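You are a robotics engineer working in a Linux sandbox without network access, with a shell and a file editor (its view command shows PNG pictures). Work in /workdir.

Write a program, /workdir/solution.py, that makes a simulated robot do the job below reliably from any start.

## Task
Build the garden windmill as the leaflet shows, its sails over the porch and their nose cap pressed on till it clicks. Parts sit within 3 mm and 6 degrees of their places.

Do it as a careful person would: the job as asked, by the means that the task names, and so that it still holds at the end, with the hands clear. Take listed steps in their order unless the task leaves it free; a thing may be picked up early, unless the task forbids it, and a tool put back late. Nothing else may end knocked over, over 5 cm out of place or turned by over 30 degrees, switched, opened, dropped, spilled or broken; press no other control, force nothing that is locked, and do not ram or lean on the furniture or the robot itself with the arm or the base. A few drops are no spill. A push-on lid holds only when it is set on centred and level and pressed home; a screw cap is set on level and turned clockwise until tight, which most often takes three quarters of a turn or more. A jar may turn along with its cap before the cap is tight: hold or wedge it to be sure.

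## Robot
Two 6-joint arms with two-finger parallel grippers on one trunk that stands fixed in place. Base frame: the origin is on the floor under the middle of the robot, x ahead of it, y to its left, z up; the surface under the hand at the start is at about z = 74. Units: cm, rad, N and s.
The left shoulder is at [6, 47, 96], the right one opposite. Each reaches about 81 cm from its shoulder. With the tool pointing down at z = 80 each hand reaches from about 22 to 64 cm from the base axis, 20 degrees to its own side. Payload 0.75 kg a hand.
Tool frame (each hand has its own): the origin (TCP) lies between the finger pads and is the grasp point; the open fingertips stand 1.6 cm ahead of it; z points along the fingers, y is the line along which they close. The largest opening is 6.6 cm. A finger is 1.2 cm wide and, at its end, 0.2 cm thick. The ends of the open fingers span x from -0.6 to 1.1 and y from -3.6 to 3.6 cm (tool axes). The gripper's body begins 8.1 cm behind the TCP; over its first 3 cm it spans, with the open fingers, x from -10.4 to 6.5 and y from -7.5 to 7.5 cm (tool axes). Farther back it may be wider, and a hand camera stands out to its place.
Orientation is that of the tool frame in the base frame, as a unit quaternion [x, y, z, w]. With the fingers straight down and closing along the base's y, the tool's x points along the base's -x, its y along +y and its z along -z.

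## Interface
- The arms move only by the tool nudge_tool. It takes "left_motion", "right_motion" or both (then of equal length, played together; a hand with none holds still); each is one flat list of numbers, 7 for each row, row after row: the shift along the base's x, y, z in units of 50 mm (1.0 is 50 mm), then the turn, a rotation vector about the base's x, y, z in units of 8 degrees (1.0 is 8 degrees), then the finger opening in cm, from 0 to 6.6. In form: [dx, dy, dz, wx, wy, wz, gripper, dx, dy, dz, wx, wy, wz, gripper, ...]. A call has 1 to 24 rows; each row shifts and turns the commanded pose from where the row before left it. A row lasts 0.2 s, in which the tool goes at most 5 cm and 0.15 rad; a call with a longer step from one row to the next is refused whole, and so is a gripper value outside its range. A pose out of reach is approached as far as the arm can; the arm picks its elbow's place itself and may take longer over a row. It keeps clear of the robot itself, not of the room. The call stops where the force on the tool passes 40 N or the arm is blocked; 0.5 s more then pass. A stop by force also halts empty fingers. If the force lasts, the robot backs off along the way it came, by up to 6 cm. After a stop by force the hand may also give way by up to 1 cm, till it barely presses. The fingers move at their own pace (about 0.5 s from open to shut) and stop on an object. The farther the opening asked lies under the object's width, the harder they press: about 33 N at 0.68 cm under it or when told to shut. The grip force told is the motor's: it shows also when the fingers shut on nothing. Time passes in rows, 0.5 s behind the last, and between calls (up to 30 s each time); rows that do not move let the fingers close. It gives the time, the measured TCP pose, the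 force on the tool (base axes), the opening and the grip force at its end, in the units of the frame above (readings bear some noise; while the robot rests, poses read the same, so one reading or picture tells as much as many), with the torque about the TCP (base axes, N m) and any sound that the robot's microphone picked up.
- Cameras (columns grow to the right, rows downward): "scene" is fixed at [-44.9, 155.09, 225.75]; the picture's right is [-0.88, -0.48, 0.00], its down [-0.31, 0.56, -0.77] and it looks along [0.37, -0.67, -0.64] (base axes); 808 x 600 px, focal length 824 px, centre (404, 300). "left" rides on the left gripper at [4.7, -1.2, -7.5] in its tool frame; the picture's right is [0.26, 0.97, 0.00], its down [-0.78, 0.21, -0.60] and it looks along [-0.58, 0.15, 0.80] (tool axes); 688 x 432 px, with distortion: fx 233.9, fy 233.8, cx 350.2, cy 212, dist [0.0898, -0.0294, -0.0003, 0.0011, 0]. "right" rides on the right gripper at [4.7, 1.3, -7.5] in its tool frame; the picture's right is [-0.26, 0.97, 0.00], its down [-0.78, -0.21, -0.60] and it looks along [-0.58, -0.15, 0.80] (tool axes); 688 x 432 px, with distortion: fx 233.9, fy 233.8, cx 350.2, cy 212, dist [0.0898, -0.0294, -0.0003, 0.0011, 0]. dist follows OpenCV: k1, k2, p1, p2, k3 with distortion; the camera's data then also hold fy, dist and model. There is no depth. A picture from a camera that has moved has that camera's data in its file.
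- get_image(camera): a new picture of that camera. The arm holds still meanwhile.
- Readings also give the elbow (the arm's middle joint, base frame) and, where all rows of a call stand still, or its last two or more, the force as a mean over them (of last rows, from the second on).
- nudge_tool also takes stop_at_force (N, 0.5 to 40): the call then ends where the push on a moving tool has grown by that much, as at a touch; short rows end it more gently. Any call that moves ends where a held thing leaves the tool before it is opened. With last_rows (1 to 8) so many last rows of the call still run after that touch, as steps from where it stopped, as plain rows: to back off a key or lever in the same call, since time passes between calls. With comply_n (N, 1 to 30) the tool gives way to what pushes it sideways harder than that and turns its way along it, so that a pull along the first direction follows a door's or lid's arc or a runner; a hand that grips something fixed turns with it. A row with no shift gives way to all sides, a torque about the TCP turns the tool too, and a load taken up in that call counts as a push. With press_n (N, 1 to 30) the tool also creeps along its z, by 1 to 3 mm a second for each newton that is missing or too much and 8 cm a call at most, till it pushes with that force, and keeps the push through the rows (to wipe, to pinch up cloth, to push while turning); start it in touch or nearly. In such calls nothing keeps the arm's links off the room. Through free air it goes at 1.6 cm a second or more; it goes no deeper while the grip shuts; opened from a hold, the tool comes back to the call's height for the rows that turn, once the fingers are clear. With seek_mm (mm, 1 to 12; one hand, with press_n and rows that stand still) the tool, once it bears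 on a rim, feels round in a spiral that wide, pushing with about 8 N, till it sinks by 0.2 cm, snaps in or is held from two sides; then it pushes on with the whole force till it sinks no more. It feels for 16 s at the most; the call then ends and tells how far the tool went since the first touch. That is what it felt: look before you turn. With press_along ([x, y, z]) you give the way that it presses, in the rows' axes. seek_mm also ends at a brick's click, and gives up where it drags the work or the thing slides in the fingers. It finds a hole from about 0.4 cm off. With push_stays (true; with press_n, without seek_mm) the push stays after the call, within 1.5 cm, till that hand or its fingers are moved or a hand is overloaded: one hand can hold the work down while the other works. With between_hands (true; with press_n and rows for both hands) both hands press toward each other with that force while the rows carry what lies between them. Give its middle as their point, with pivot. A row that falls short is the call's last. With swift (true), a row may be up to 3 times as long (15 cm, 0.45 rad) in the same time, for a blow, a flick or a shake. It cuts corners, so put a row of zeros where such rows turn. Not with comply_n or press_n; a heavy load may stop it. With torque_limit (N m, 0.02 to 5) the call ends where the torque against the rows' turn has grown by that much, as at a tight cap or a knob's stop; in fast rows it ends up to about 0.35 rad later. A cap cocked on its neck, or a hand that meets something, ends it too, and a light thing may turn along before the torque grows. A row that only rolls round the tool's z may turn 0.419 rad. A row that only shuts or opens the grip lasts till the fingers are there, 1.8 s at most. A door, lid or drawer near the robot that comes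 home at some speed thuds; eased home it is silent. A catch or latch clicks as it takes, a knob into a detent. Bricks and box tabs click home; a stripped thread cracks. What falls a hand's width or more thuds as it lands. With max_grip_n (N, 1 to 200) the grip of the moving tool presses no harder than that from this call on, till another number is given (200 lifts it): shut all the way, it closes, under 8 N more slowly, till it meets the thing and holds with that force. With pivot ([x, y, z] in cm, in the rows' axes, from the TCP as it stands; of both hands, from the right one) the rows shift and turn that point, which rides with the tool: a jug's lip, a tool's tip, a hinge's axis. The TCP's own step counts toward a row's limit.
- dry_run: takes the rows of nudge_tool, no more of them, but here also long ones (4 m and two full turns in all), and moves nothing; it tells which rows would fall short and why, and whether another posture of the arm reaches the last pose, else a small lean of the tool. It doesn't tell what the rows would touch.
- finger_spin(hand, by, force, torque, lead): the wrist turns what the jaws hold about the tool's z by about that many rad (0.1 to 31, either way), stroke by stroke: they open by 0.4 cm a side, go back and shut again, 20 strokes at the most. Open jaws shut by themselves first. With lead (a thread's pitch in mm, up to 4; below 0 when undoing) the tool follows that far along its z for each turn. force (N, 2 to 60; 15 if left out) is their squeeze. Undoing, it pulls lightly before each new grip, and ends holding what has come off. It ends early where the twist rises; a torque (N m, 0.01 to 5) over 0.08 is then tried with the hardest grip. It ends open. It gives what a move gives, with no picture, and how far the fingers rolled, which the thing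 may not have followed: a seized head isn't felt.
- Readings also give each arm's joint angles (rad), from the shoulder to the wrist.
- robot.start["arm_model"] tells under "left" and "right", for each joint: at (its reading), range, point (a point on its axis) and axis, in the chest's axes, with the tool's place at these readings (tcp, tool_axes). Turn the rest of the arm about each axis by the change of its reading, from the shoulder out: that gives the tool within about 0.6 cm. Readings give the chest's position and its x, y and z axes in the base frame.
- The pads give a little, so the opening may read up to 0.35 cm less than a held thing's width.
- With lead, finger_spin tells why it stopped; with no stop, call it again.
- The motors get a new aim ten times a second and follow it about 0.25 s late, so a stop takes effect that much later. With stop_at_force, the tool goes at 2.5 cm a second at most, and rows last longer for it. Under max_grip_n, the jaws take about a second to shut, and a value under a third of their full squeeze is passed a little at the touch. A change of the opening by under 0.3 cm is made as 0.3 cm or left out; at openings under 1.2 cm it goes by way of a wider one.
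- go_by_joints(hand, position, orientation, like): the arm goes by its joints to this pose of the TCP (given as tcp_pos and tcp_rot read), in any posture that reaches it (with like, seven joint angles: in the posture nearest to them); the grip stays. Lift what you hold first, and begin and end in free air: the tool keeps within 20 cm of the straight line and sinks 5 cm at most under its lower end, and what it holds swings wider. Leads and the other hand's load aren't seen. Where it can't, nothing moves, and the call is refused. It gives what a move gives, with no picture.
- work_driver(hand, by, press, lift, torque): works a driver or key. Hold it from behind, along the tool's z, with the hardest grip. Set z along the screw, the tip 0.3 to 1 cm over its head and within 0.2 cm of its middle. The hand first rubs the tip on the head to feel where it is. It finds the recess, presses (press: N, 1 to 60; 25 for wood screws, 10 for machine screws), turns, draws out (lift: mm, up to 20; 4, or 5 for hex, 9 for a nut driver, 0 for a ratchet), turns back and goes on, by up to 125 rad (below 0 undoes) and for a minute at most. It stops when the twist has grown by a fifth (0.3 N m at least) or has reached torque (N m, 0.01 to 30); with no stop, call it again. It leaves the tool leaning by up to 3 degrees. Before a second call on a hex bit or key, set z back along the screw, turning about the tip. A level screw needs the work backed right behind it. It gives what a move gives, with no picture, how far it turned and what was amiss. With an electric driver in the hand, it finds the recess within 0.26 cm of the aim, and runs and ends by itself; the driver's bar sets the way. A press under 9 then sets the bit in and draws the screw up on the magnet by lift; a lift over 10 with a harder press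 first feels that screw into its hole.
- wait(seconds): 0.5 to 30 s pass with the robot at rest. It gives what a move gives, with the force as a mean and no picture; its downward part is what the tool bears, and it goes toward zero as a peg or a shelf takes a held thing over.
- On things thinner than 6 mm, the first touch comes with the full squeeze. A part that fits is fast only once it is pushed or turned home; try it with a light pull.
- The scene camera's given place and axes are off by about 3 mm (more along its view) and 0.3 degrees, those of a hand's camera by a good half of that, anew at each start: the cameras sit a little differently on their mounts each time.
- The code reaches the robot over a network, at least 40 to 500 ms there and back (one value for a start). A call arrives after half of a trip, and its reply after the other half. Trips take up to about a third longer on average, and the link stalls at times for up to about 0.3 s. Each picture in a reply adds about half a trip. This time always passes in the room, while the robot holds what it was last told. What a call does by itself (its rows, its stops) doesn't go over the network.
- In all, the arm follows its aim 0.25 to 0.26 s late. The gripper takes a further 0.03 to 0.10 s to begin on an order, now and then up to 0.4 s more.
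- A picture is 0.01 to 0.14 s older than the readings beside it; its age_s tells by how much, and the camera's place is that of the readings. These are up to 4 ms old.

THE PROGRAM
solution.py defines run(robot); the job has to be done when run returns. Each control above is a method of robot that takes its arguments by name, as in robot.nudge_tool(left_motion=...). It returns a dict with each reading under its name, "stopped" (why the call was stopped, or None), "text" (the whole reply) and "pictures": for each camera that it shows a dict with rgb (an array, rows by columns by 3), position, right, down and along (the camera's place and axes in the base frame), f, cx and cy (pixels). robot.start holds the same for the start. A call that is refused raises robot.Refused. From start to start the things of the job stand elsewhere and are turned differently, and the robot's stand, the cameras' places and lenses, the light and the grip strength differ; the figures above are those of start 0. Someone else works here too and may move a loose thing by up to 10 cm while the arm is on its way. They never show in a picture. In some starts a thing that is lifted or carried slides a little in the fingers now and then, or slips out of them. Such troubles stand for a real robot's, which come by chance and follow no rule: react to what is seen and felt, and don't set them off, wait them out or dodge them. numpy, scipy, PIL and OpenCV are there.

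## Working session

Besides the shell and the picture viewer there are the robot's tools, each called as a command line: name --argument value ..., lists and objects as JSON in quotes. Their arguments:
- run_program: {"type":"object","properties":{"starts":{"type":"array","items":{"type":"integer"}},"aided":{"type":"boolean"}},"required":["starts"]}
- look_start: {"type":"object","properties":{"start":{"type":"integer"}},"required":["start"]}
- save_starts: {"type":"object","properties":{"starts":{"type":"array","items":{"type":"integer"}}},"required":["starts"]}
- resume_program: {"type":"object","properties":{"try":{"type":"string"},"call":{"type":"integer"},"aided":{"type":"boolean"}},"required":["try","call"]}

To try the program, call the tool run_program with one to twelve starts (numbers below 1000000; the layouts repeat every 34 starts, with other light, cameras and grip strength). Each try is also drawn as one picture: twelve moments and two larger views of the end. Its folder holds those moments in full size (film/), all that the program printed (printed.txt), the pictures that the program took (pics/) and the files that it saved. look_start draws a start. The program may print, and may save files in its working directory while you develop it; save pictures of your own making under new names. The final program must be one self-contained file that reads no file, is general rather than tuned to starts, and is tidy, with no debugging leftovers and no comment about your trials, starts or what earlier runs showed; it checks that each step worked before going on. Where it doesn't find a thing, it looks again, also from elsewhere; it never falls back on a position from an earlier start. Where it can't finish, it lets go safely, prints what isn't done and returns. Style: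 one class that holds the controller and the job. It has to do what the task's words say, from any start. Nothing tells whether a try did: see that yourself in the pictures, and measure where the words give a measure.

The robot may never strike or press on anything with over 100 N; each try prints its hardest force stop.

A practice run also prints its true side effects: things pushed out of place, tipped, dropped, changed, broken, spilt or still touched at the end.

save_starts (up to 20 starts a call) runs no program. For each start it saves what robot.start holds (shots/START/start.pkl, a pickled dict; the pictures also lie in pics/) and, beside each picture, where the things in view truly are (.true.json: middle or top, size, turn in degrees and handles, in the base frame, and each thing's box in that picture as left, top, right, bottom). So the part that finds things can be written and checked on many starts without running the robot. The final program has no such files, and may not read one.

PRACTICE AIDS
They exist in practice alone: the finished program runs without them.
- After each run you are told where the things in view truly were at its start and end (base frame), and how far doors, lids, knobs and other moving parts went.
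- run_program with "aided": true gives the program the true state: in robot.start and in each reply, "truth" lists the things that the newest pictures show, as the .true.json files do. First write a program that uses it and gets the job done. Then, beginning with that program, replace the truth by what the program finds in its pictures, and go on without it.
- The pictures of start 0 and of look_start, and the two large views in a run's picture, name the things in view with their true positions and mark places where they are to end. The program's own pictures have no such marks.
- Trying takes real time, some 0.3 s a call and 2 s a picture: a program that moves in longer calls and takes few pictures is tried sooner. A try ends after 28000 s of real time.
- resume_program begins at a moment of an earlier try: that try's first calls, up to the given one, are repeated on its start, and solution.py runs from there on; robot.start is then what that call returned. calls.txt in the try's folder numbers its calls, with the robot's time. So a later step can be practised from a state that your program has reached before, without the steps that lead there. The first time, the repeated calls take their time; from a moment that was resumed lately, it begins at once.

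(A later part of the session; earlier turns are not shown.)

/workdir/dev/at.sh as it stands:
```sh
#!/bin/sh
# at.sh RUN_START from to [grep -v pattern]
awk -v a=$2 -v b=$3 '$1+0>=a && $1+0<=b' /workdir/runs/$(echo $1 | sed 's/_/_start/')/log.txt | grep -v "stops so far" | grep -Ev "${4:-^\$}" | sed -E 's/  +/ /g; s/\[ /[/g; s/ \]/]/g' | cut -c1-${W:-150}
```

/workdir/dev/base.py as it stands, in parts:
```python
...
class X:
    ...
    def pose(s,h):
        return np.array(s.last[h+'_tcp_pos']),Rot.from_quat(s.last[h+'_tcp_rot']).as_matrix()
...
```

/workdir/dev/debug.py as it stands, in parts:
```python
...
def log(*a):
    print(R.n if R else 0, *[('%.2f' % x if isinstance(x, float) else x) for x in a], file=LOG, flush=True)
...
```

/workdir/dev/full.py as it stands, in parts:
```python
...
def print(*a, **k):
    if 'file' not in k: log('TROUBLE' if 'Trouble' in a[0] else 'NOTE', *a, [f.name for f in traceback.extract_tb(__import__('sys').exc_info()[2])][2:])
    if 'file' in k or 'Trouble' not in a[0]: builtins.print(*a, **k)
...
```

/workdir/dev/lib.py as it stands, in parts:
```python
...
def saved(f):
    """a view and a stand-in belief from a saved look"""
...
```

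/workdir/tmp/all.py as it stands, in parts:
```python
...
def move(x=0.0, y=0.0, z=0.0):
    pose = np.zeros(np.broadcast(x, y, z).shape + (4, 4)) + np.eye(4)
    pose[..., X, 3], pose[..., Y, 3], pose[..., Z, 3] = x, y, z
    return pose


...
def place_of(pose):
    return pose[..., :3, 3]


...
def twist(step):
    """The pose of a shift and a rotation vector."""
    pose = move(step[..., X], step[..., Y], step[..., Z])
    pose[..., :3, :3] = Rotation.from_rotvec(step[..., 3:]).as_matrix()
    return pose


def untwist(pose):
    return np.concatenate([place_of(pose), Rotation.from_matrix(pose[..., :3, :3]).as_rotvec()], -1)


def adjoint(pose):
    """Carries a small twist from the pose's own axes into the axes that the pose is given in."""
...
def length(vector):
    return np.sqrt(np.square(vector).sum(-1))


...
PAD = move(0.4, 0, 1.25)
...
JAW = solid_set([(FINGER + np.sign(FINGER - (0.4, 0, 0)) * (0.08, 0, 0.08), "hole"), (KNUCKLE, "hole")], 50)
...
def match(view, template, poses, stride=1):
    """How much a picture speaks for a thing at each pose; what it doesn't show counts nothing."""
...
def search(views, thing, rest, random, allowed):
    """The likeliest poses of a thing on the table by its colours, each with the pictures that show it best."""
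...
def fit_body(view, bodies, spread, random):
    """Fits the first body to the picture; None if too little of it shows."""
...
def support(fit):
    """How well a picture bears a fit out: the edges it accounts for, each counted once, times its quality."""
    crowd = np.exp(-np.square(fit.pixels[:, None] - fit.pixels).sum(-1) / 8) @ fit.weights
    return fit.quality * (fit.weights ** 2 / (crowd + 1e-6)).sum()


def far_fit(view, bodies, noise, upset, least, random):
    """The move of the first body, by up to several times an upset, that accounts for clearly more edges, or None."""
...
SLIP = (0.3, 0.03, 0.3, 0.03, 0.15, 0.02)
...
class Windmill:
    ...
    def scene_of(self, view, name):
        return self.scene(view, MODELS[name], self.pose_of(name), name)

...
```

```bash
cd /workdir; cat src/f_motion.py; sed -n 150,228p src/b_models.py
```

```text
    # ------------------------------------------------------------ moving

    def note(self, reply):
        """Takes in the readings of a reply; the TCP's place refines the rounded joint angles."""
        for hand, arm in self.arms.items():
            joints = np.delete(reply[f"{hand}_joint angles"], 2) * JOINT_SIGNS[hand]
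            tcp = place_of(joint_frames(joints)[-1])
            rest = reply[f"{hand}_tcp_pos"] - place_of(SHOULDERS[hand]) - tcp
            self.set_joints(hand, joints + np.linalg.pinv(joint_motion(joints, move(*tcp))[:3]) @ rest)
            arm.width = reply[f"{hand}_grip_width"]
        self.thudded |= "thud" in reply["text"]
        self.snapped |= self.mounted("red") and any(sound in reply["text"] for sound in ("snap", "click"))
        return reply

    def aims(self, hand, joints, ways):
        arm = self.arms[hand]
        return aims_for(joints, ways, arm.push + (0, 0, self.parts[arm.load].model.weight if arm.load else 0, 0, 0, 0))

    def check_move(self, hands, reply):
        """Raises if a move was cut short, or if something holds a hand back that isn't meant to push."""
        if reply["stopped"] or any("out of reach" in key for key in reply):
            for arm in self.arms.values():
                arm.aim, arm.in_step = arm.joints, False
            raise RuntimeError(f"the move was cut short ({reply['stopped'] or 'out of reach'})")
        for hand in hands:
            arm = self.arms[hand]
            due = np.clip(arm.joints, *(arm.joints + arm.aim - self.aims(hand, arm.joints, way) for way in (1, -1)))
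            if length(place_of(self.tool(hand, due) - self.tool(hand))) > 1.5 and not arm.push.any():
                arm.in_step = False
                raise RuntimeError(f"the {hand} hand has met something")
        return reply

    def drive(self, **aims):
        """Sends the aims of one arm's joints, or of both arms', as rows."""
        tracks = {hand: np.vstack([self.arms[hand].aim, rows]) for hand, rows in aims.items()}
        cuts = np.ceil(np.max([strides(track, 4.5, 0.14) for track in tracks.values()], axis=0) + 1e-9)
        times = np.cumsum(np.r_[0, np.repeat(1 / cuts, cuts.astype(int))])
        for first in range(0, len(times) - 1, 24):
            orders = {}
            for hand, track in tracks.items():
                track = resample(track, np.arange(len(track)), times[first:first + 25])
                shifts, turns = tool_steps(track)
                self.arms[hand].aim = track[-1]
                rows = np.c_[shifts / 5, turns / (8 * DEG), np.full(len(shifts), self.arms[hand].opening)]
                orders[f"{hand}_motion"] = rows.ravel().tolist()
            reply = self.check_move(aims, self.note(self.robot.nudge_tool(**orders)))
        return reply

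    def set_aim(self, hand, aim):
        """Sets the aims of the joints exactly, or by rows where the robot declines that."""
        pose, arm = SHOULDERS[hand] @ joint_frames(aim)[-1], self.arms[hand]
        try:
            reply = self.note(self.robot.go_by_joints(
                hand=hand, position=place_of(pose).tolist(), orientation=Rotation.from_matrix(pose[:3, :3]).as_quat().tolist(),
                like=np.insert(aim * JOINT_SIGNS[hand], 2, 0).tolist()))
        except self.robot.Refused as why:
            self.trace("refused", why)
            return self.drive(**{hand: [aim]})
        arm.aim, arm.in_step = aim, True
        return self.check_move([hand], reply)

    def set_jaws(self, hand, opening):
        arm = self.arms[hand]
        if opening != arm.opening or opening > arm.width + 0.5:
            arm.opening = opening
            self.drive(**{hand: [arm.aim]})

    def posture(self, hand, tool):
        joints = self.joints_for(hand, tool)
        if np.min(joint_room(joints)) < -0.1:
            raise RuntimeError("a pose is out of reach")
        return joints

    def follow(self, hand, postures, pace):
        """Goes through these postures at so many cm a row, starting and ending gently."""
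        arm = self.arms[hand]
        if not arm.in_step:
            self.set_aim(hand, self.aims(hand, arm.joints, 0))
        track = np.vstack([arm.joints, postures])
        marks = np.cumsum(np.r_[0, strides(track, pace, 0.13) + 1e-9])
        speeds = np.ones(int(marks[-1]) + 2)
        speeds[[0, -1]] = 0.5
        track = resample(track, marks, np.cumsum(np.r_[0, speeds]) * marks[-1] / speeds.sum())
        ways = np.clip(np.diff(track, axis=0) / 0.0005, -1, 1)
        arm.parked = False
        return self.drive(**{hand: self.aims(hand, track, np.vstack([0.8 * ways[0], ways]))})

    def glide(self, hand, tool, pace=1.0):
        """Takes the tool straight to this pose."""
        start = self.tool(hand) @ PAD
        way = start @ twist(np.linspace(0, untwist(inv(start) @ tool @ PAD), 13)[1:]) @ inv(PAD)
        return self.follow(hand, self.posture(hand, way), pace)

    def back_off(self, hand, ends, pace=1.0):
        """Takes the tool straight to the first of these poses that is within reach, if any."""
        usable = joint_room(self.joints_for(hand, np.array(ends))) > -0.09
        if usable.any():
            self.glide(hand, ends[usable.argmax()], pace)

    def edge_to(self, hand, joints, straight=False):
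        """A short, exact move. To go straight after a turn of direction, it first takes up the friction."""
        start = self.arms[hand].joints
        ways = np.clip((joints - start) / 0.001, -1, 1)
        if straight:
            self.set_aim(hand, self.aims(hand, start, 0.7 * ways))
        return self.set_aim(hand, self.aims(hand, joints, ways))

    def poise(self, hand, tool, back):
        """Brings the tool exactly to a pose in free air, every joint coming from the side that `back` lies on."""
        goal = self.posture(hand, tool)
        away = self.posture(hand, shifted(tool, back)) - goal
        self.edge_to(hand, goal + np.copysign(np.maximum(np.abs(away), RUN_UP), away))
        self.edge_to(hand, goal)


def floor_model():
    base = post(5.8, 7.8, 0, 1.8)
    cheeks = [box(0.5, 1.85, -2.06, 2.94, 1.8, 2.6), box(1.12, 1.85, -2.94, -2.06, 1.8, 2.6),
              box(0.5, 1.85, -3.4, -2.94, 1.8, 2.6)]
    return model([(base, "green"), (box(-1.85, 1.85, 2.94, 3.4, 1.8, 2.6), "pale"),
                  (box(-2.4, 2.4, -3.95, -3.8, 0.33, 1.47), "white")] + mirrored([(cheek, "pale") for cheek in cheeks]),
                 "green", 1, [base, post(3.7, 6.8, 1.8, 2.6)], grip(BY_X, 3.7, 1.98, LEANS))


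def shaft_model():
    pieces = [post(0.8, 1.6, 0, 7.6), post(2, 1.6, 5.0, 5.7), stub(0.8, 1.2, 7.6, 8.8), stub(0.6, 0.9, 8.8, 10.0),
              lathe(12, (0.47, 10.0), (0.47, 10.7), (0.25, 10.88))]
    return model([(piece, "iron") for piece in pieces], "iron", 2,
                 grips=grip(BY_X, 0.8, 6.6, (50, -50, 60, -60, 70, -70) + LEANS[:9]))


def roof_model():
    def arch(radius):
        return [(radius * np.cos(a), 1.2 + radius * np.sin(a)) for a in np.linspace(0, np.pi, 13)]

    body = prism([(-2.91, 0), (2.91, 0)] + arch(2.91), -3.9, 3.9)
    gable = [(prism(arch(2.48), -3.92, -3.8), "white")] + mirrored([(box(0.5, 1.95, -3.92, -3.8, 0, 1.2), "white")])
    holes = [(box(-0.5, 0.5, -3.93, -3.8, 0, 1.68), "hole"),
             (prism([(-0.35, 3), (0.35, 3), (-0.35, 4.08), (0.35, 4.08), (0, 4.12)], -0.45, 0.25), "hole")]
    return model([(body, "tar")] + gable + holes, "tar", 1, [body], grip(BY_X, 5.8, 0.5, LEANS))


def sails_model(cloth, hole_x, hole_y):
    arm = [(box(hole_x / 2, 1.4, -1.4, 1.4, 0, 1.2), "green"),
           (box(-hole_x / 2, hole_x / 2, hole_y / 2, 1.4, 0, 1.2), "green"),
           (box(1.4, 11.6, -0.33, 0.33, 0, 0.6), "green"), (box(3.2, 11.54, -3.39, -0.33, 0.25, 0.4), cloth)]
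    arm += [(box(x - 0.105, x + 0.105, -3.35, -0.33, 0, 0.25), "white") for x in np.linspace(3.36, 11.4, 4)]
    blade = box(3.2, 11.55, -3.4, -0.33, 0, 0.39)
    bulk = [post(2.8, 2.8, 0, 1.2), post(23.2, 0.66, 0, 0.6), blade, blade * (-1, -1, 1)]
    return model(around(2, arm), cloth, 2, bulk, grip(BY_Y, 2.8, 0.25, LEANS) + grip(BY_X, 2.8, 0.72, LEANS, cost=0.4))


def finial_model():
    ball = lathe(12, *[(1.19 * np.cos(a), 3.21 + 0.59 * np.sin(a)) for a in np.arange(-75, 80, 30) * DEG])
    pieces = [lathe(12, (0.3, 0), (0.56, 0.18), (0.56, 1.1)), lathe(12, (1.37, 1.1), (1.37, 2.4), (0.95, 2.6)), ball]
    return model([(piece, "red") for piece in pieces], "red", 24,
                 [lathe(8, (0.56, 0), (0.56, 1.1)), lathe(8, (1.4, 1.1), (1.4, 2.4), (1.1, 3.8))],
                 grip(range(0, 360, 15), 1.4, 1.45, LEANS + (75, -75, 90, -90)))


def nose_model():
    return model([(lathe(20, (1.99, 0), (1.99, 1.33), (1.2, 1.64), (0.3, 1.72)), "yellow")], "yellow", 24,
                 [lathe(8, (2, 0), (2, 1.7))], grip(range(0, 360, 15), 2.0, 0.3, LEANS[:11]))


RAILINGS = [f"railing {k + 1}" for k in range(8)]
RACK_PLACES = [move(x, 3.4 * row - 5.1, 1.0) for row in range(4) for x in (-3.5, 3.5)]
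RACK = [(post(14, 12.4, 0, 1.0), "rack")] + [(box(-6.75, 6.75, y + 0.31 * side, y + 0.67 * side, 1.0, 1.7), "rack")
                                             for y in (-5.1, -1.7, 1.7, 5.1) for side in (1, -1)]
BLOCK = [(post(6, 5, 0, 3.2), "block"), (box(-3, 3, -7.5, -2.5, 0, 2), "block"),
         (box(-0.35, 0.35, -5.85, -5.15, 1.9, 2.01), "hole")]
BOARD = apply(spin(X, -29 * DEG), post(42, 0.02, 0, 30.2))
MODELS = dict(
    foot=foot_model(), porch=porch_model(), deck=deck_model(), **dict.fromkeys(RAILINGS, railing_model()),
    large=storey_model(9.2, 4.4, 1.35), medium=storey_model(8.0, 4.2, 1.17),
    small=storey_model(6.8, 4.0, 1.0), floor=floor_model(), shaft=shaft_model(), roof=roof_model(),
    cream=sails_model("cream", 0.85, 1.27), red=sails_model("red", 0.96, 0.66),
    finial=finial_model(), nose=nose_model(), rack=model(RACK, "rack", 2, [post(14, 12.4, 0, 1.7)]),
    block=model(BLOCK, "block"),
    leaflet=model([(BOARD, "paper")], "paper", 1, [np.vstack([BOARD, BOARD * (1, 1, 0)])]))
MODELS["cap"] = Bag(bulk=MODELS["roof"].bulk, grips=grip(BY_X, 5.8, 0.3, LEANS, at=(0, 1.5)))
TOPPLED = dict(finial=[move(-1.9, 0, 0.685) @ spin(Y, np.pi / 2)])


def laden(name, seats):
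    """One model for a thing and the parts that sit on it in these seats."""
    poses, shapes = {name: np.eye(4)}, list(MODELS[name].shapes)
    for other, seat in seats.items():
        poses[other], thing = poses[seat.on] @ seat.pose, MODELS[other]
        shapes += [(apply(poses[other], corners), paint) for corners, paint in (thing.bulk if other in RAILINGS else thing).shapes]
    return model(shapes, thing.key) if seats else MODELS[name]
```

```bash
cd /workdir; cat > dev/widths.py <<'EOF'
import glob,re,collections,sys
import numpy as np
W=collections.defaultdict(list)
for f in sorted(glob.glob('/workdir/runs/0[45]*_start*/log.txt')):
    if int(f.split('/')[-2][:3]) in (42,43,44,47,48,49): continue
    L=open(f).read().split('\n'); key=None
    for i,l in enumerate(L):
        m=re.match(r'(\d+) plan (\w+)( \d)? to (\S+) skew (\S+) (\w+) \S+ (\S+)',l)
        if m: key=(m[2],m[7],m[5]!='0.00'); short=m[2][:3]+(m[3] or '').strip()
        m=re.match(r'(\d+) held (\S+)',l)
        if m and key:
            q=[]
            for k in L[i-1:i+60]:
                if ' hover ' in k or 'TROUBLE' in k: break
                mm=re.search(r'look (\w+) .*\b'+short+r':(\d+)',k)
                if mm: q.append(int(mm[2]))
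            W[key].append((float(m[2]),max(q or [0]),f.split('/')[-2],m[1],q))
for k,v in sorted(W.items()):
    a=np.array([x[0] for x in v]); q=np.array([x[1] for x in v])
    print(k,len(v),'width',np.percentile(a,[0,5,50,95,100]).round(2),'q',np.percentile(q,[0,5,50]))
    for x in v:
        if abs(x[0]-np.median(a))>0.1 or x[1]<30: print('     ',x)
EOF
python dev/widths.py
```

```text
('cream', '2.80', False) 91 width [2.7  2.72 2.73 2.75 2.76] q [47. 50. 56.]
('deck', '3.00', False) 87 width [2.92 2.92 2.94 2.96 2.96] q [39.  51.6 60. ]
('deck', '3.00', True) 1 width [2.95 2.95 2.95 2.95 2.95] q [47. 47. 47.]
('finial', '1.40', False) 105 width [1.22 1.23 1.25 1.26 1.28] q [34. 39. 47.]
('floor', '3.70', False) 135 width [3.66 3.67 3.7  3.71 3.72] q [34. 40. 49.]
('floor', '3.70', True) 3 width [3.69 3.69 3.7  3.7  3.7 ] q [49.  49.3 52. ]
('large', '3.00', False) 85 width [2.92 2.92 2.94 2.95 2.96] q [40. 43. 58.]
('large', '3.00', True) 1 width [2.95 2.95 2.95 2.95 2.95] q [70. 70. 70.]
('medium', '3.00', False) 81 width [2.9  2.91 2.92 2.94 2.95] q [39. 48. 67.]
('nose', '2.00', False) 128 width [1.84 1.85 1.92 1.96 1.98] q [47. 52. 66.]
('nose', '2.00', True) 1 width [1.96 1.96 1.96 1.96 1.96] q [65. 65. 65.]
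('porch', '1.85', False) 42 width [1.67 1.67 1.7  1.73 1.75] q [40.   45.05 59.  ]
('porch', '2.60', False) 110 width [2.47 2.47 2.48 2.52 2.56] q [39.   52.45 64.  ]
('railing', '0.50', False) 671 width [0.36 0.37 0.38 0.41 0.41] q [12. 38. 51.]
      (0.38, 12, '041_start84', '617', [6, 12, 6, 10, 6, 10])
('railing', '5.40', False) 22 width [5.27 5.27 5.28 5.29 5.3 ] q [44. 45. 53.]
('red', '2.80', False) 85 width [2.66 2.67 2.73 2.74 2.76] q [43. 48. 54.]
('red', '2.80', True) 6 width [2.67 2.67 2.72 3.72 3.72] q [50.   50.25 60.5 ]
      (3.72, 66, '045_start127', '963', [53, 66, 58])
      (3.72, 59, '051_start161', '920', [53, 59, 55])
('roof', '5.80', False) 100 width [5.68 5.69 5.71 5.73 5.74] q [32.   34.95 48.  ]
('shaft', '0.80', False) 81 width [0.59 0.74 0.76 0.77 0.78] q [19. 36. 47.]
      (0.59, 19, '052_start180', '823', [6, 15, 4, 15, 19, 14])
('small', '3.00', False) 85 width [2.88 2.89 2.9  2.92 3.  ] q [11.  46.6 67. ]
      (3.0, 11, '045_start120', '628', [11])
```

```bash
cd /workdir; W=170 dev/at.sh 041_84 610 660 | head -50; echo; W=170 dev/at.sh 045_120 622 650 | head -30
```

```text
611 look left dec:56 rai7:29 rai2:30
613 jump railing 7 [-0.17 0.01 0.22 -0.02 -0.04 0.]
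613 look right dec:45 foo:27 rai1:49 rac:40 rai8:60 rai2:44 rai3:45 rai5:55 flo:42 rai4:53 rai6:73 rai7:25
614 look left dec:53 rai7:11 rai2:30
614 TROUBLE Trouble with the railing 7: a pose is out of reach. ['advance', '<genexpr>', 'carry', 'deliver', 'glide', 'posture']
617 look left dec:54 rai7:6 rai2:39 rai1:18 flo:38 rai8:13 fin:58
617 held 0.38 [0.43 0. 0.09 -0.18 -0.26 -0.04]
619 look left rac:40 rai7:12 rai3:55 rai5:54 dec:46 rai2:33 foo:22 rai4:45
622 look right rac:58 foo:36 dec:50 sma:75 rai4:56 rai6:53 rai3:43 rai5:44 rai7:6
623 look left rac:39 rai7:10 rai3:56 rai5:52 dec:49 rai2:34 rai4:54 foo:20
627 look right rac:59 foo:36 dec:51 sma:74 rai4:54 rai6:53 rai3:45 rai5:46 rai7:6
628 look left rac:42 rai3:57 rai7:10 rai5:52 foo:34 dec:48 rai4:50
628 hover [0. 0. 0.95] [-0.06 0.08 0.96 0. 0. 0.] [0.02 -0.05 -0.01]
631 look right rac:57 foo:35 dec:51 sma:75 rai4:56 rai6:53 rai3:44 rai5:45 rai7:13
632 look left rac:42 rai3:55 rai7:14 rai5:52 foo:43 dec:54 rai4:52
632 hover [0. 0. 0.95] [0.07 -0.07 0.95 0. 0. 0.] [-0.03 0. -0.01]
635 look right rac:59 foo:36 dec:51 sma:75 rai4:55 rai6:52 rai3:45 rai5:46 rai7:8
636 look left rac:41 rai3:58 rai7:9 rai5:53 foo:30 dec:52 rai4:48
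636 hover [0. 0. 0.95] [0.01 -0.04 0.95 0. 0. -0.] [-0.05 0.05 -0.]
637 lower [0.13 0.14 0.91 0. -0.01 -0.01] [0. 0. -0.]
638 lower [-0.01 0.21 0.76 0.01 -0. -0.] [0. 0. -0.]
639 lower [-0.09 0.19 0.7 0. -0. 0.] [0. 0. -0.]
640 lower [-0.08 0.18 0.7 0. -0. 0.] [0. 0. -0.]
641 look right rac:55 foo:36 dec:51 sma:75 rai4:55 rai6:53 rai3:43 rai5:42 rai7:16
642 look left rac:42 rai3:57 rai7:10 rai5:53 foo:27 dec:53
647 look right rac:56 foo:36 dec:50 sma:75 rai4:53 rai6:50 rai3:41 rai5:40 rai7:20
648 look left rac:42 rai3:59 rai7:9 rai5:54 foo:25 dec:50 rai4:46
648 hover [0. 0. 0.95] [-0.04 -0.08 0.79 -0. 0. 0.] [-0.05 0.09 0.05]
651 look right rac:54 foo:36 dec:51 sma:75 rai4:55 rai6:53 rai3:44 rai5:42 rai7:11
652 look left rac:46 rai3:57 rai7:9 rai5:55 foo:39 dec:50 rai4:52
652 hover [0. 0. 0.95] [0.02 0.04 0.85 0. -0. 0.] [-0.07 0.07 0.04]
653 lower [0. -0.01 0.7 -0. -0. -0.] [0. 0. 0.]
654 lower [-0.09 0.12 0.56 0. -0. -0.] [0. 0. 0.]
655 lower [-0.11 0.12 0.54 0. -0. -0.] [0. 0. 0.]
656 lower [-0.06 0.16 0.54 0. -0. -0.] [0. 0. 0.]
657 look right rac:51 foo:36 dec:51 sma:74 rai4:51 rai6:47 rai3:41 rai5:35 rai7:18
658 look left rac:43 rai3:58 rai7:12 rai5:56 foo:32 dec:54

625 look left sma:59 rac:43
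625 at grip [0.06 -0.02 0.01 0. 0. 0.]
628 look left rac:60 sma:11
628 held 3.00 [-0.08 0. -0.06 -0. -0. -0.]
629 NOTE stopped in row 1 (left hand): the held thing left the tool; the commanded pose is now the measured one
629 TROUBLE Trouble with the small: the move was cut short (stopped in row 1 (left hand): the held thing left the tool; the commanded pose is now the measured one). ['adv
635 look left rac:64 foo:40 dec:53 lar:27 med:35 rai8:49 rai1:46 rai7:47 rai6:39 por:43 sma:7
637 look left rac:40 sma:7
637 review small -2
645 cand pale [17.68 41.61] 111.55 0.15 0.02 1.00
645 cand pale [26.47 27.48] -0.63 0.08 0.55 1.00
645 cand pale [16.51 34.79] -150.13 0.06 0.06 1.00
645 cand pale [17.95 49.56] 123.72 0.08 0.02 1.00
645 facing small [0. 1678.72]
645 ===== small cpu 150
645 plan small to medium skew 0.00 left 0.95 3.00 0.64
647 look left rac:50 sma:67
```

```bash
cd /workdir; grep -h "jump\|has left the hand" runs/0{45,46,50,51,52}_start*/log.txt | cut -c1-150 | awk '{$1="";print}' | sort | uniq -c | sort -k2 | head -70
```

```text
      1  jump cream [-0.06 -0.07 0.26 0.03 -0.01 0. ]
      1  jump shaft [-0.16 1.73 -0.17 -0.18 -0.24 -0.15]
      1  jump shaft [-0.31 1.26 -0.07 0.09 -0.1 0.06]
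      1  jump shaft [-0.58 0.44 -1.3 -0.02 0.28 -0.12]
```

```bash
cd /workdir; grep -h "TROUBLE" runs/0{45,46,50,51,52}_start*/log.txt | sed 's/^[0-9]* TROUBLE Trouble with the //; s/\[.*//; s/railing [0-9]/railing/g; s/row [0-9]* (\w* hand)//' | cut -c1-130 | sort | uniq -c | sort -k1 -n -r | head -50; W=170 dev/at.sh 052_180 859 930 | grep -v "look\|cand" | head -50
```

```text
     12 railing: no hand can take the railing to its place. 
     11 nose: the move was cut short (out of reach). 
     11 deck: the deck is nowhere to be seen. 
      7 shaft: the shaft is nowhere to be seen. 
      6 foot: the floor is not where it was. 
      5 red: the red is nowhere to be seen. 
      4 red: the red does not sit right. 
      3 shaft: the jaws missed the shaft. 
      3 red: the red is not where it was. 
      3 nose: no hand can take the nose to its place. 
      3 foot: the foot is not where it was. 
      3 deck: the move was cut short (stopped in : the held thing left the tool; the commanded pose is now the measured one). 
      2 red: the move was cut short (stopped in : the held thing left the tool; the commanded pose is now the measured one). 
      2 nose: the nose is not where it was. 
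      2 foot: the move was cut short (stopped in : the held thing left the tool; the commanded pose is now the measured one). 
      2 foot: the move was cut short (stopped in : the force on the tool passed its limit at 40 N (the readings are from after the stop); 
      2 floor: the move was cut short (stopped in : the held thing left the tool; the commanded pose is now the measured one). 
      2 cream: the move was cut short (stopped in : the held thing left the tool; the commanded pose is now the measured one). 
      2 cream: the cream is not where it was. 
      1 small: the move was cut short (stopped in : the held thing left the tool; the commanded pose is now the measured one). 
      1 shaft: the shaft does not sit right. 
      1 shaft: no hand can take the shaft to its place. 
      1 roof: the roof is not where it was. 
      1 roof: the move was cut short (stopped in : the held thing left the tool; the commanded pose is now the measured one). 
      1 roof: the jaws missed the roof. 
      1 red: no hand can take the red to its place. 
      1 nose: the left hand has met something. 
      1 nose: a pose is out of reach. 
      1 large: the move was cut short (stopped in : the held thing left the tool; the commanded pose is now the measured one). 
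      1 large: the large is not where it was. 
      1 foot: the move was cut short (stopped (right hand): the held thing left the tool; the commanded pose is now the measured one). 
      1 foot: no hand can slide the foot. 
      1 floor: the jaws missed the floor. 
      1 floor: the floor is not where it was. 
      1 deck: the move was cut short (stopped (left hand): the held thing left the tool; the commanded pose is now the measured one). 
859 upset shaft 1 [-0.95 -0.63 0.62 -0.06 -0.03 -0.1] 15.12
859 review shaft 1
859 ===== shaft cpu 240
859 plan shaft to floor skew 0.00 right 0.29 0.80 -0.77
865 at grip [-0.08 -0.04 0.09 0. -0. -0.]
866 TROUBLE Trouble with the shaft: the jaws missed the shaft. ['advance', '<genexpr>', 'carry', 'take', 'shut']
872 upset shaft 1 [0.15 0.18 -0.35 -0.02 -0. 0.13] 12.88
876 review shaft -1
908 TROUBLE Trouble with the shaft: the shaft is nowhere to be seen. []
915 upset shaft 1 [0.5 0.51 -0.01 -0.19 -0.02 0.16] 10.78
915 review shaft 1
915 ===== shaft cpu 255
915 plan shaft to floor skew 0.00 right 0.31 0.80 0.94
921 at grip [-0.03 0.09 0.15 -0. -0. 0.]
922 TROUBLE Trouble with the shaft: the jaws missed the shaft. ['advance', '<genexpr>', 'carry', 'take', 'shut']
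928 jump shaft [-0.58 0.44 -1.3 -0.02 0.28 -0.12]
930 review shaft -2
```

```bash
cd /workdir; cat dev/ed.py; cat > tmp/t1.py <<'EOF'
exec(open('/workdir/dev/lib.py').read())
w,v=saved('052_180_828')
w2,v2=saved('052_180_829')
tool=v2.pose@inv(v2.arm.mount)
P=w.parts['shaft'].pose
v.jaws+=[(JAW,inv(v.pose)@tool@np.diag([1,s,1,1])@move(y=.3)) for s in (1,-1)]
noise=np.diag(np.square([.05,.05,.05,.01,.01,.01]))
b=w.scene_of(v,'shaft')
j=far_fit(v,b,noise,((.1,.1,1.,.03,.03,.03),np.eye(4)),10,w.random); print(untwist(j))
T=P@j
def far2(view, bodies, noise, upset, least, random):
    (thing, pose), (spread, axes), found = bodies[0], upset, None
    for step in random.standard_t(3,size=(60, 6)) * spread * (3, 3, 3, 1.5, 1.5, 1.5):
        jump = axes @ twist(step) @ inv(axes)
        root = adjoint(inv(jump) @ axes) * spread
        fit = fit_body(view, [(thing, pose @ jump)] + bodies[1:], noise + root @ root.T, random)
        if fit and fit.quality > 0.35 and support(fit) > least:
            least, found = support(fit), jump @ twist(fit.step)
    return found
for d in (1,1.6,2.2,3.5):
    w.parts['shaft'].pose=T@move(z=d); b=w.scene_of(v,'shaft'); ax=inv(w.parts['shaft'].pose)@tool@PAD
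    f=fit_body(v,b,noise,w.random); print(d,'plain',f.quality,support(f))
    for F in (far_fit,far2):
        r=[F(v,b,noise,(SLIP,ax),2*support(f)+10,w.random) for _ in range(8)]
        print('  ',[None if x is None else round(float(length(place_of(move(z=d)@x))),1) for x in r])
w.parts['shaft'].pose=T; f=fit_body(v,w.scene_of(v,'shaft'),noise,w.random); print(f.quality,support(f))
EOF
python tmp/t1.py
```

```text
import re
def sub(f,old,new,count=1):
    p='/workdir/src/'+f+'.py' if '/' not in f else f; s=open(p).read()
    assert old in s, (f,old[:70])
    open(p,'w').write(s.replace(old,new) if count==0 else s.replace(old,new,count))
def put(f,new,after=None):
    """replace (or insert after `after`) each def in `new`"""
    p='/workdir/src/'+f+'.py'; s=open(p).read()
    ind=re.match(r'\n*( *)',new).group(1)
    def span(name):
        m=re.search(r'^(%s@\w+\n)?%sdef %s\(.*?(?=^%s\S|^\S|\Z)'%(ind,ind,name,ind),s,re.S|re.M)
        return m and m.span()
    for m in re.finditer(r'^(?:%s@\w+\n)?%sdef (\w+)\(.*?(?=^%s\S|\Z)'%(ind,ind,ind),new,re.S|re.M):
        name=m.group(1); body=m.group(0).rstrip()+('\n\n' if ind else '\n\n\n'); sp=span(name)
        if sp: s=s[:sp[0]]+body+s[sp[1]:]
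        else:
            e=span(after)[1] if after else len(s); s=s[:e]+body+s[e:]
        after=name
    open(p,'w').write(s)
def drop(f,name,ind='    '):
    p='/workdir/src/'+f+'.py'; s=open(p).read()
    m=re.search(r'^(%s@\w+\n)?%sdef %s\(.*?(?=^%s\S|^\S|\Z)'%(ind,ind,name,ind),s,re.S|re.M)
    open(p,'w').write(s[:m.start()]+s[m.end():])Traceback (most recent call last):
  File "/workdir/tmp/t1.py", line 9, in <module>
    j=far_fit(v,b,noise,((.1,.1,1.,.03,.03,.03),np.eye(4)),10,w.random); print(untwist(j))
                                                                               ~~~~~~~^^^
  File "/workdir/tmp/all.py", line 94, in untwist
    return np.concatenate([place_of(pose), Rotation.from_matrix(pose[..., :3, :3]).as_rotvec()], -1)
                           ~~~~~~~~^^^^^^
  File "/workdir/tmp/all.py", line 59, in place_of
    return pose[..., :3, 3]
           ~~~~^^^^^^^^^^^^
TypeError: 'NoneType' object is not subscriptable
```

```bash
cd /workdir; python - <<'EOF'
s=open('tmp/t1.py').read()
s=s.replace("j=far_fit(v,b,noise,((.1,.1,1.,.03,.03,.03),np.eye(4)),10,w.random); print(untwist(j))\nT=P@j",
"""w.parts['shaft'].pose=P=P@move(z=-3.3); b=w.scene_of(v,'shaft'); ax=inv(P)@tool@PAD
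for _ in range(3):
    j=far_fit(v,b,noise,(SLIP,ax),10,w.random); print(None if j is None else untwist(inv(ax)@j@ax))
    if j is not None: T=P@j""")
open('tmp/t1.py','w').write(s)
EOF
python tmp/t1.py
```

```text
[-0.19  0.01  0.07 -0.01  0.29  0.  ]
[-0.19  0.03  0.12 -0.01  0.28  0.01]
[-0.16  0.04  0.07 -0.01  0.28  0.01]
1 plain 0.3295878986920039 11.40325051655907
   [None, None, None, None, None, None, None, None]
   [None, None, None, None, None, None, None, None]
1.6 plain 0.23736119906981962 5.885506240064106
   [0.0, 0.0, 0.0, 0.0, 0.0, 0.0, 0.0, 0.1]
   [0.1, 0.1, 0.0, 0.1, 0.1, 0.0, 0.0, 0.1]
2.2 plain 0.2580186016248366 6.669613453302965
   [0.0, 0.1, 0.0, 0.0, 0.1, 0.0, 0.1, 0.1]
   [0.1, 0.1, 0.1, 0.0, None, 0.0, 0.0, 0.0]
3.5 plain 0.2523511681109316 5.710395712130264
   [None, None, None, None, None, None, None, None]
   [0.0, None, None, None, 0.0, None, 0.3, 0.0]
0.5208980223042394 29.70772487503798
```

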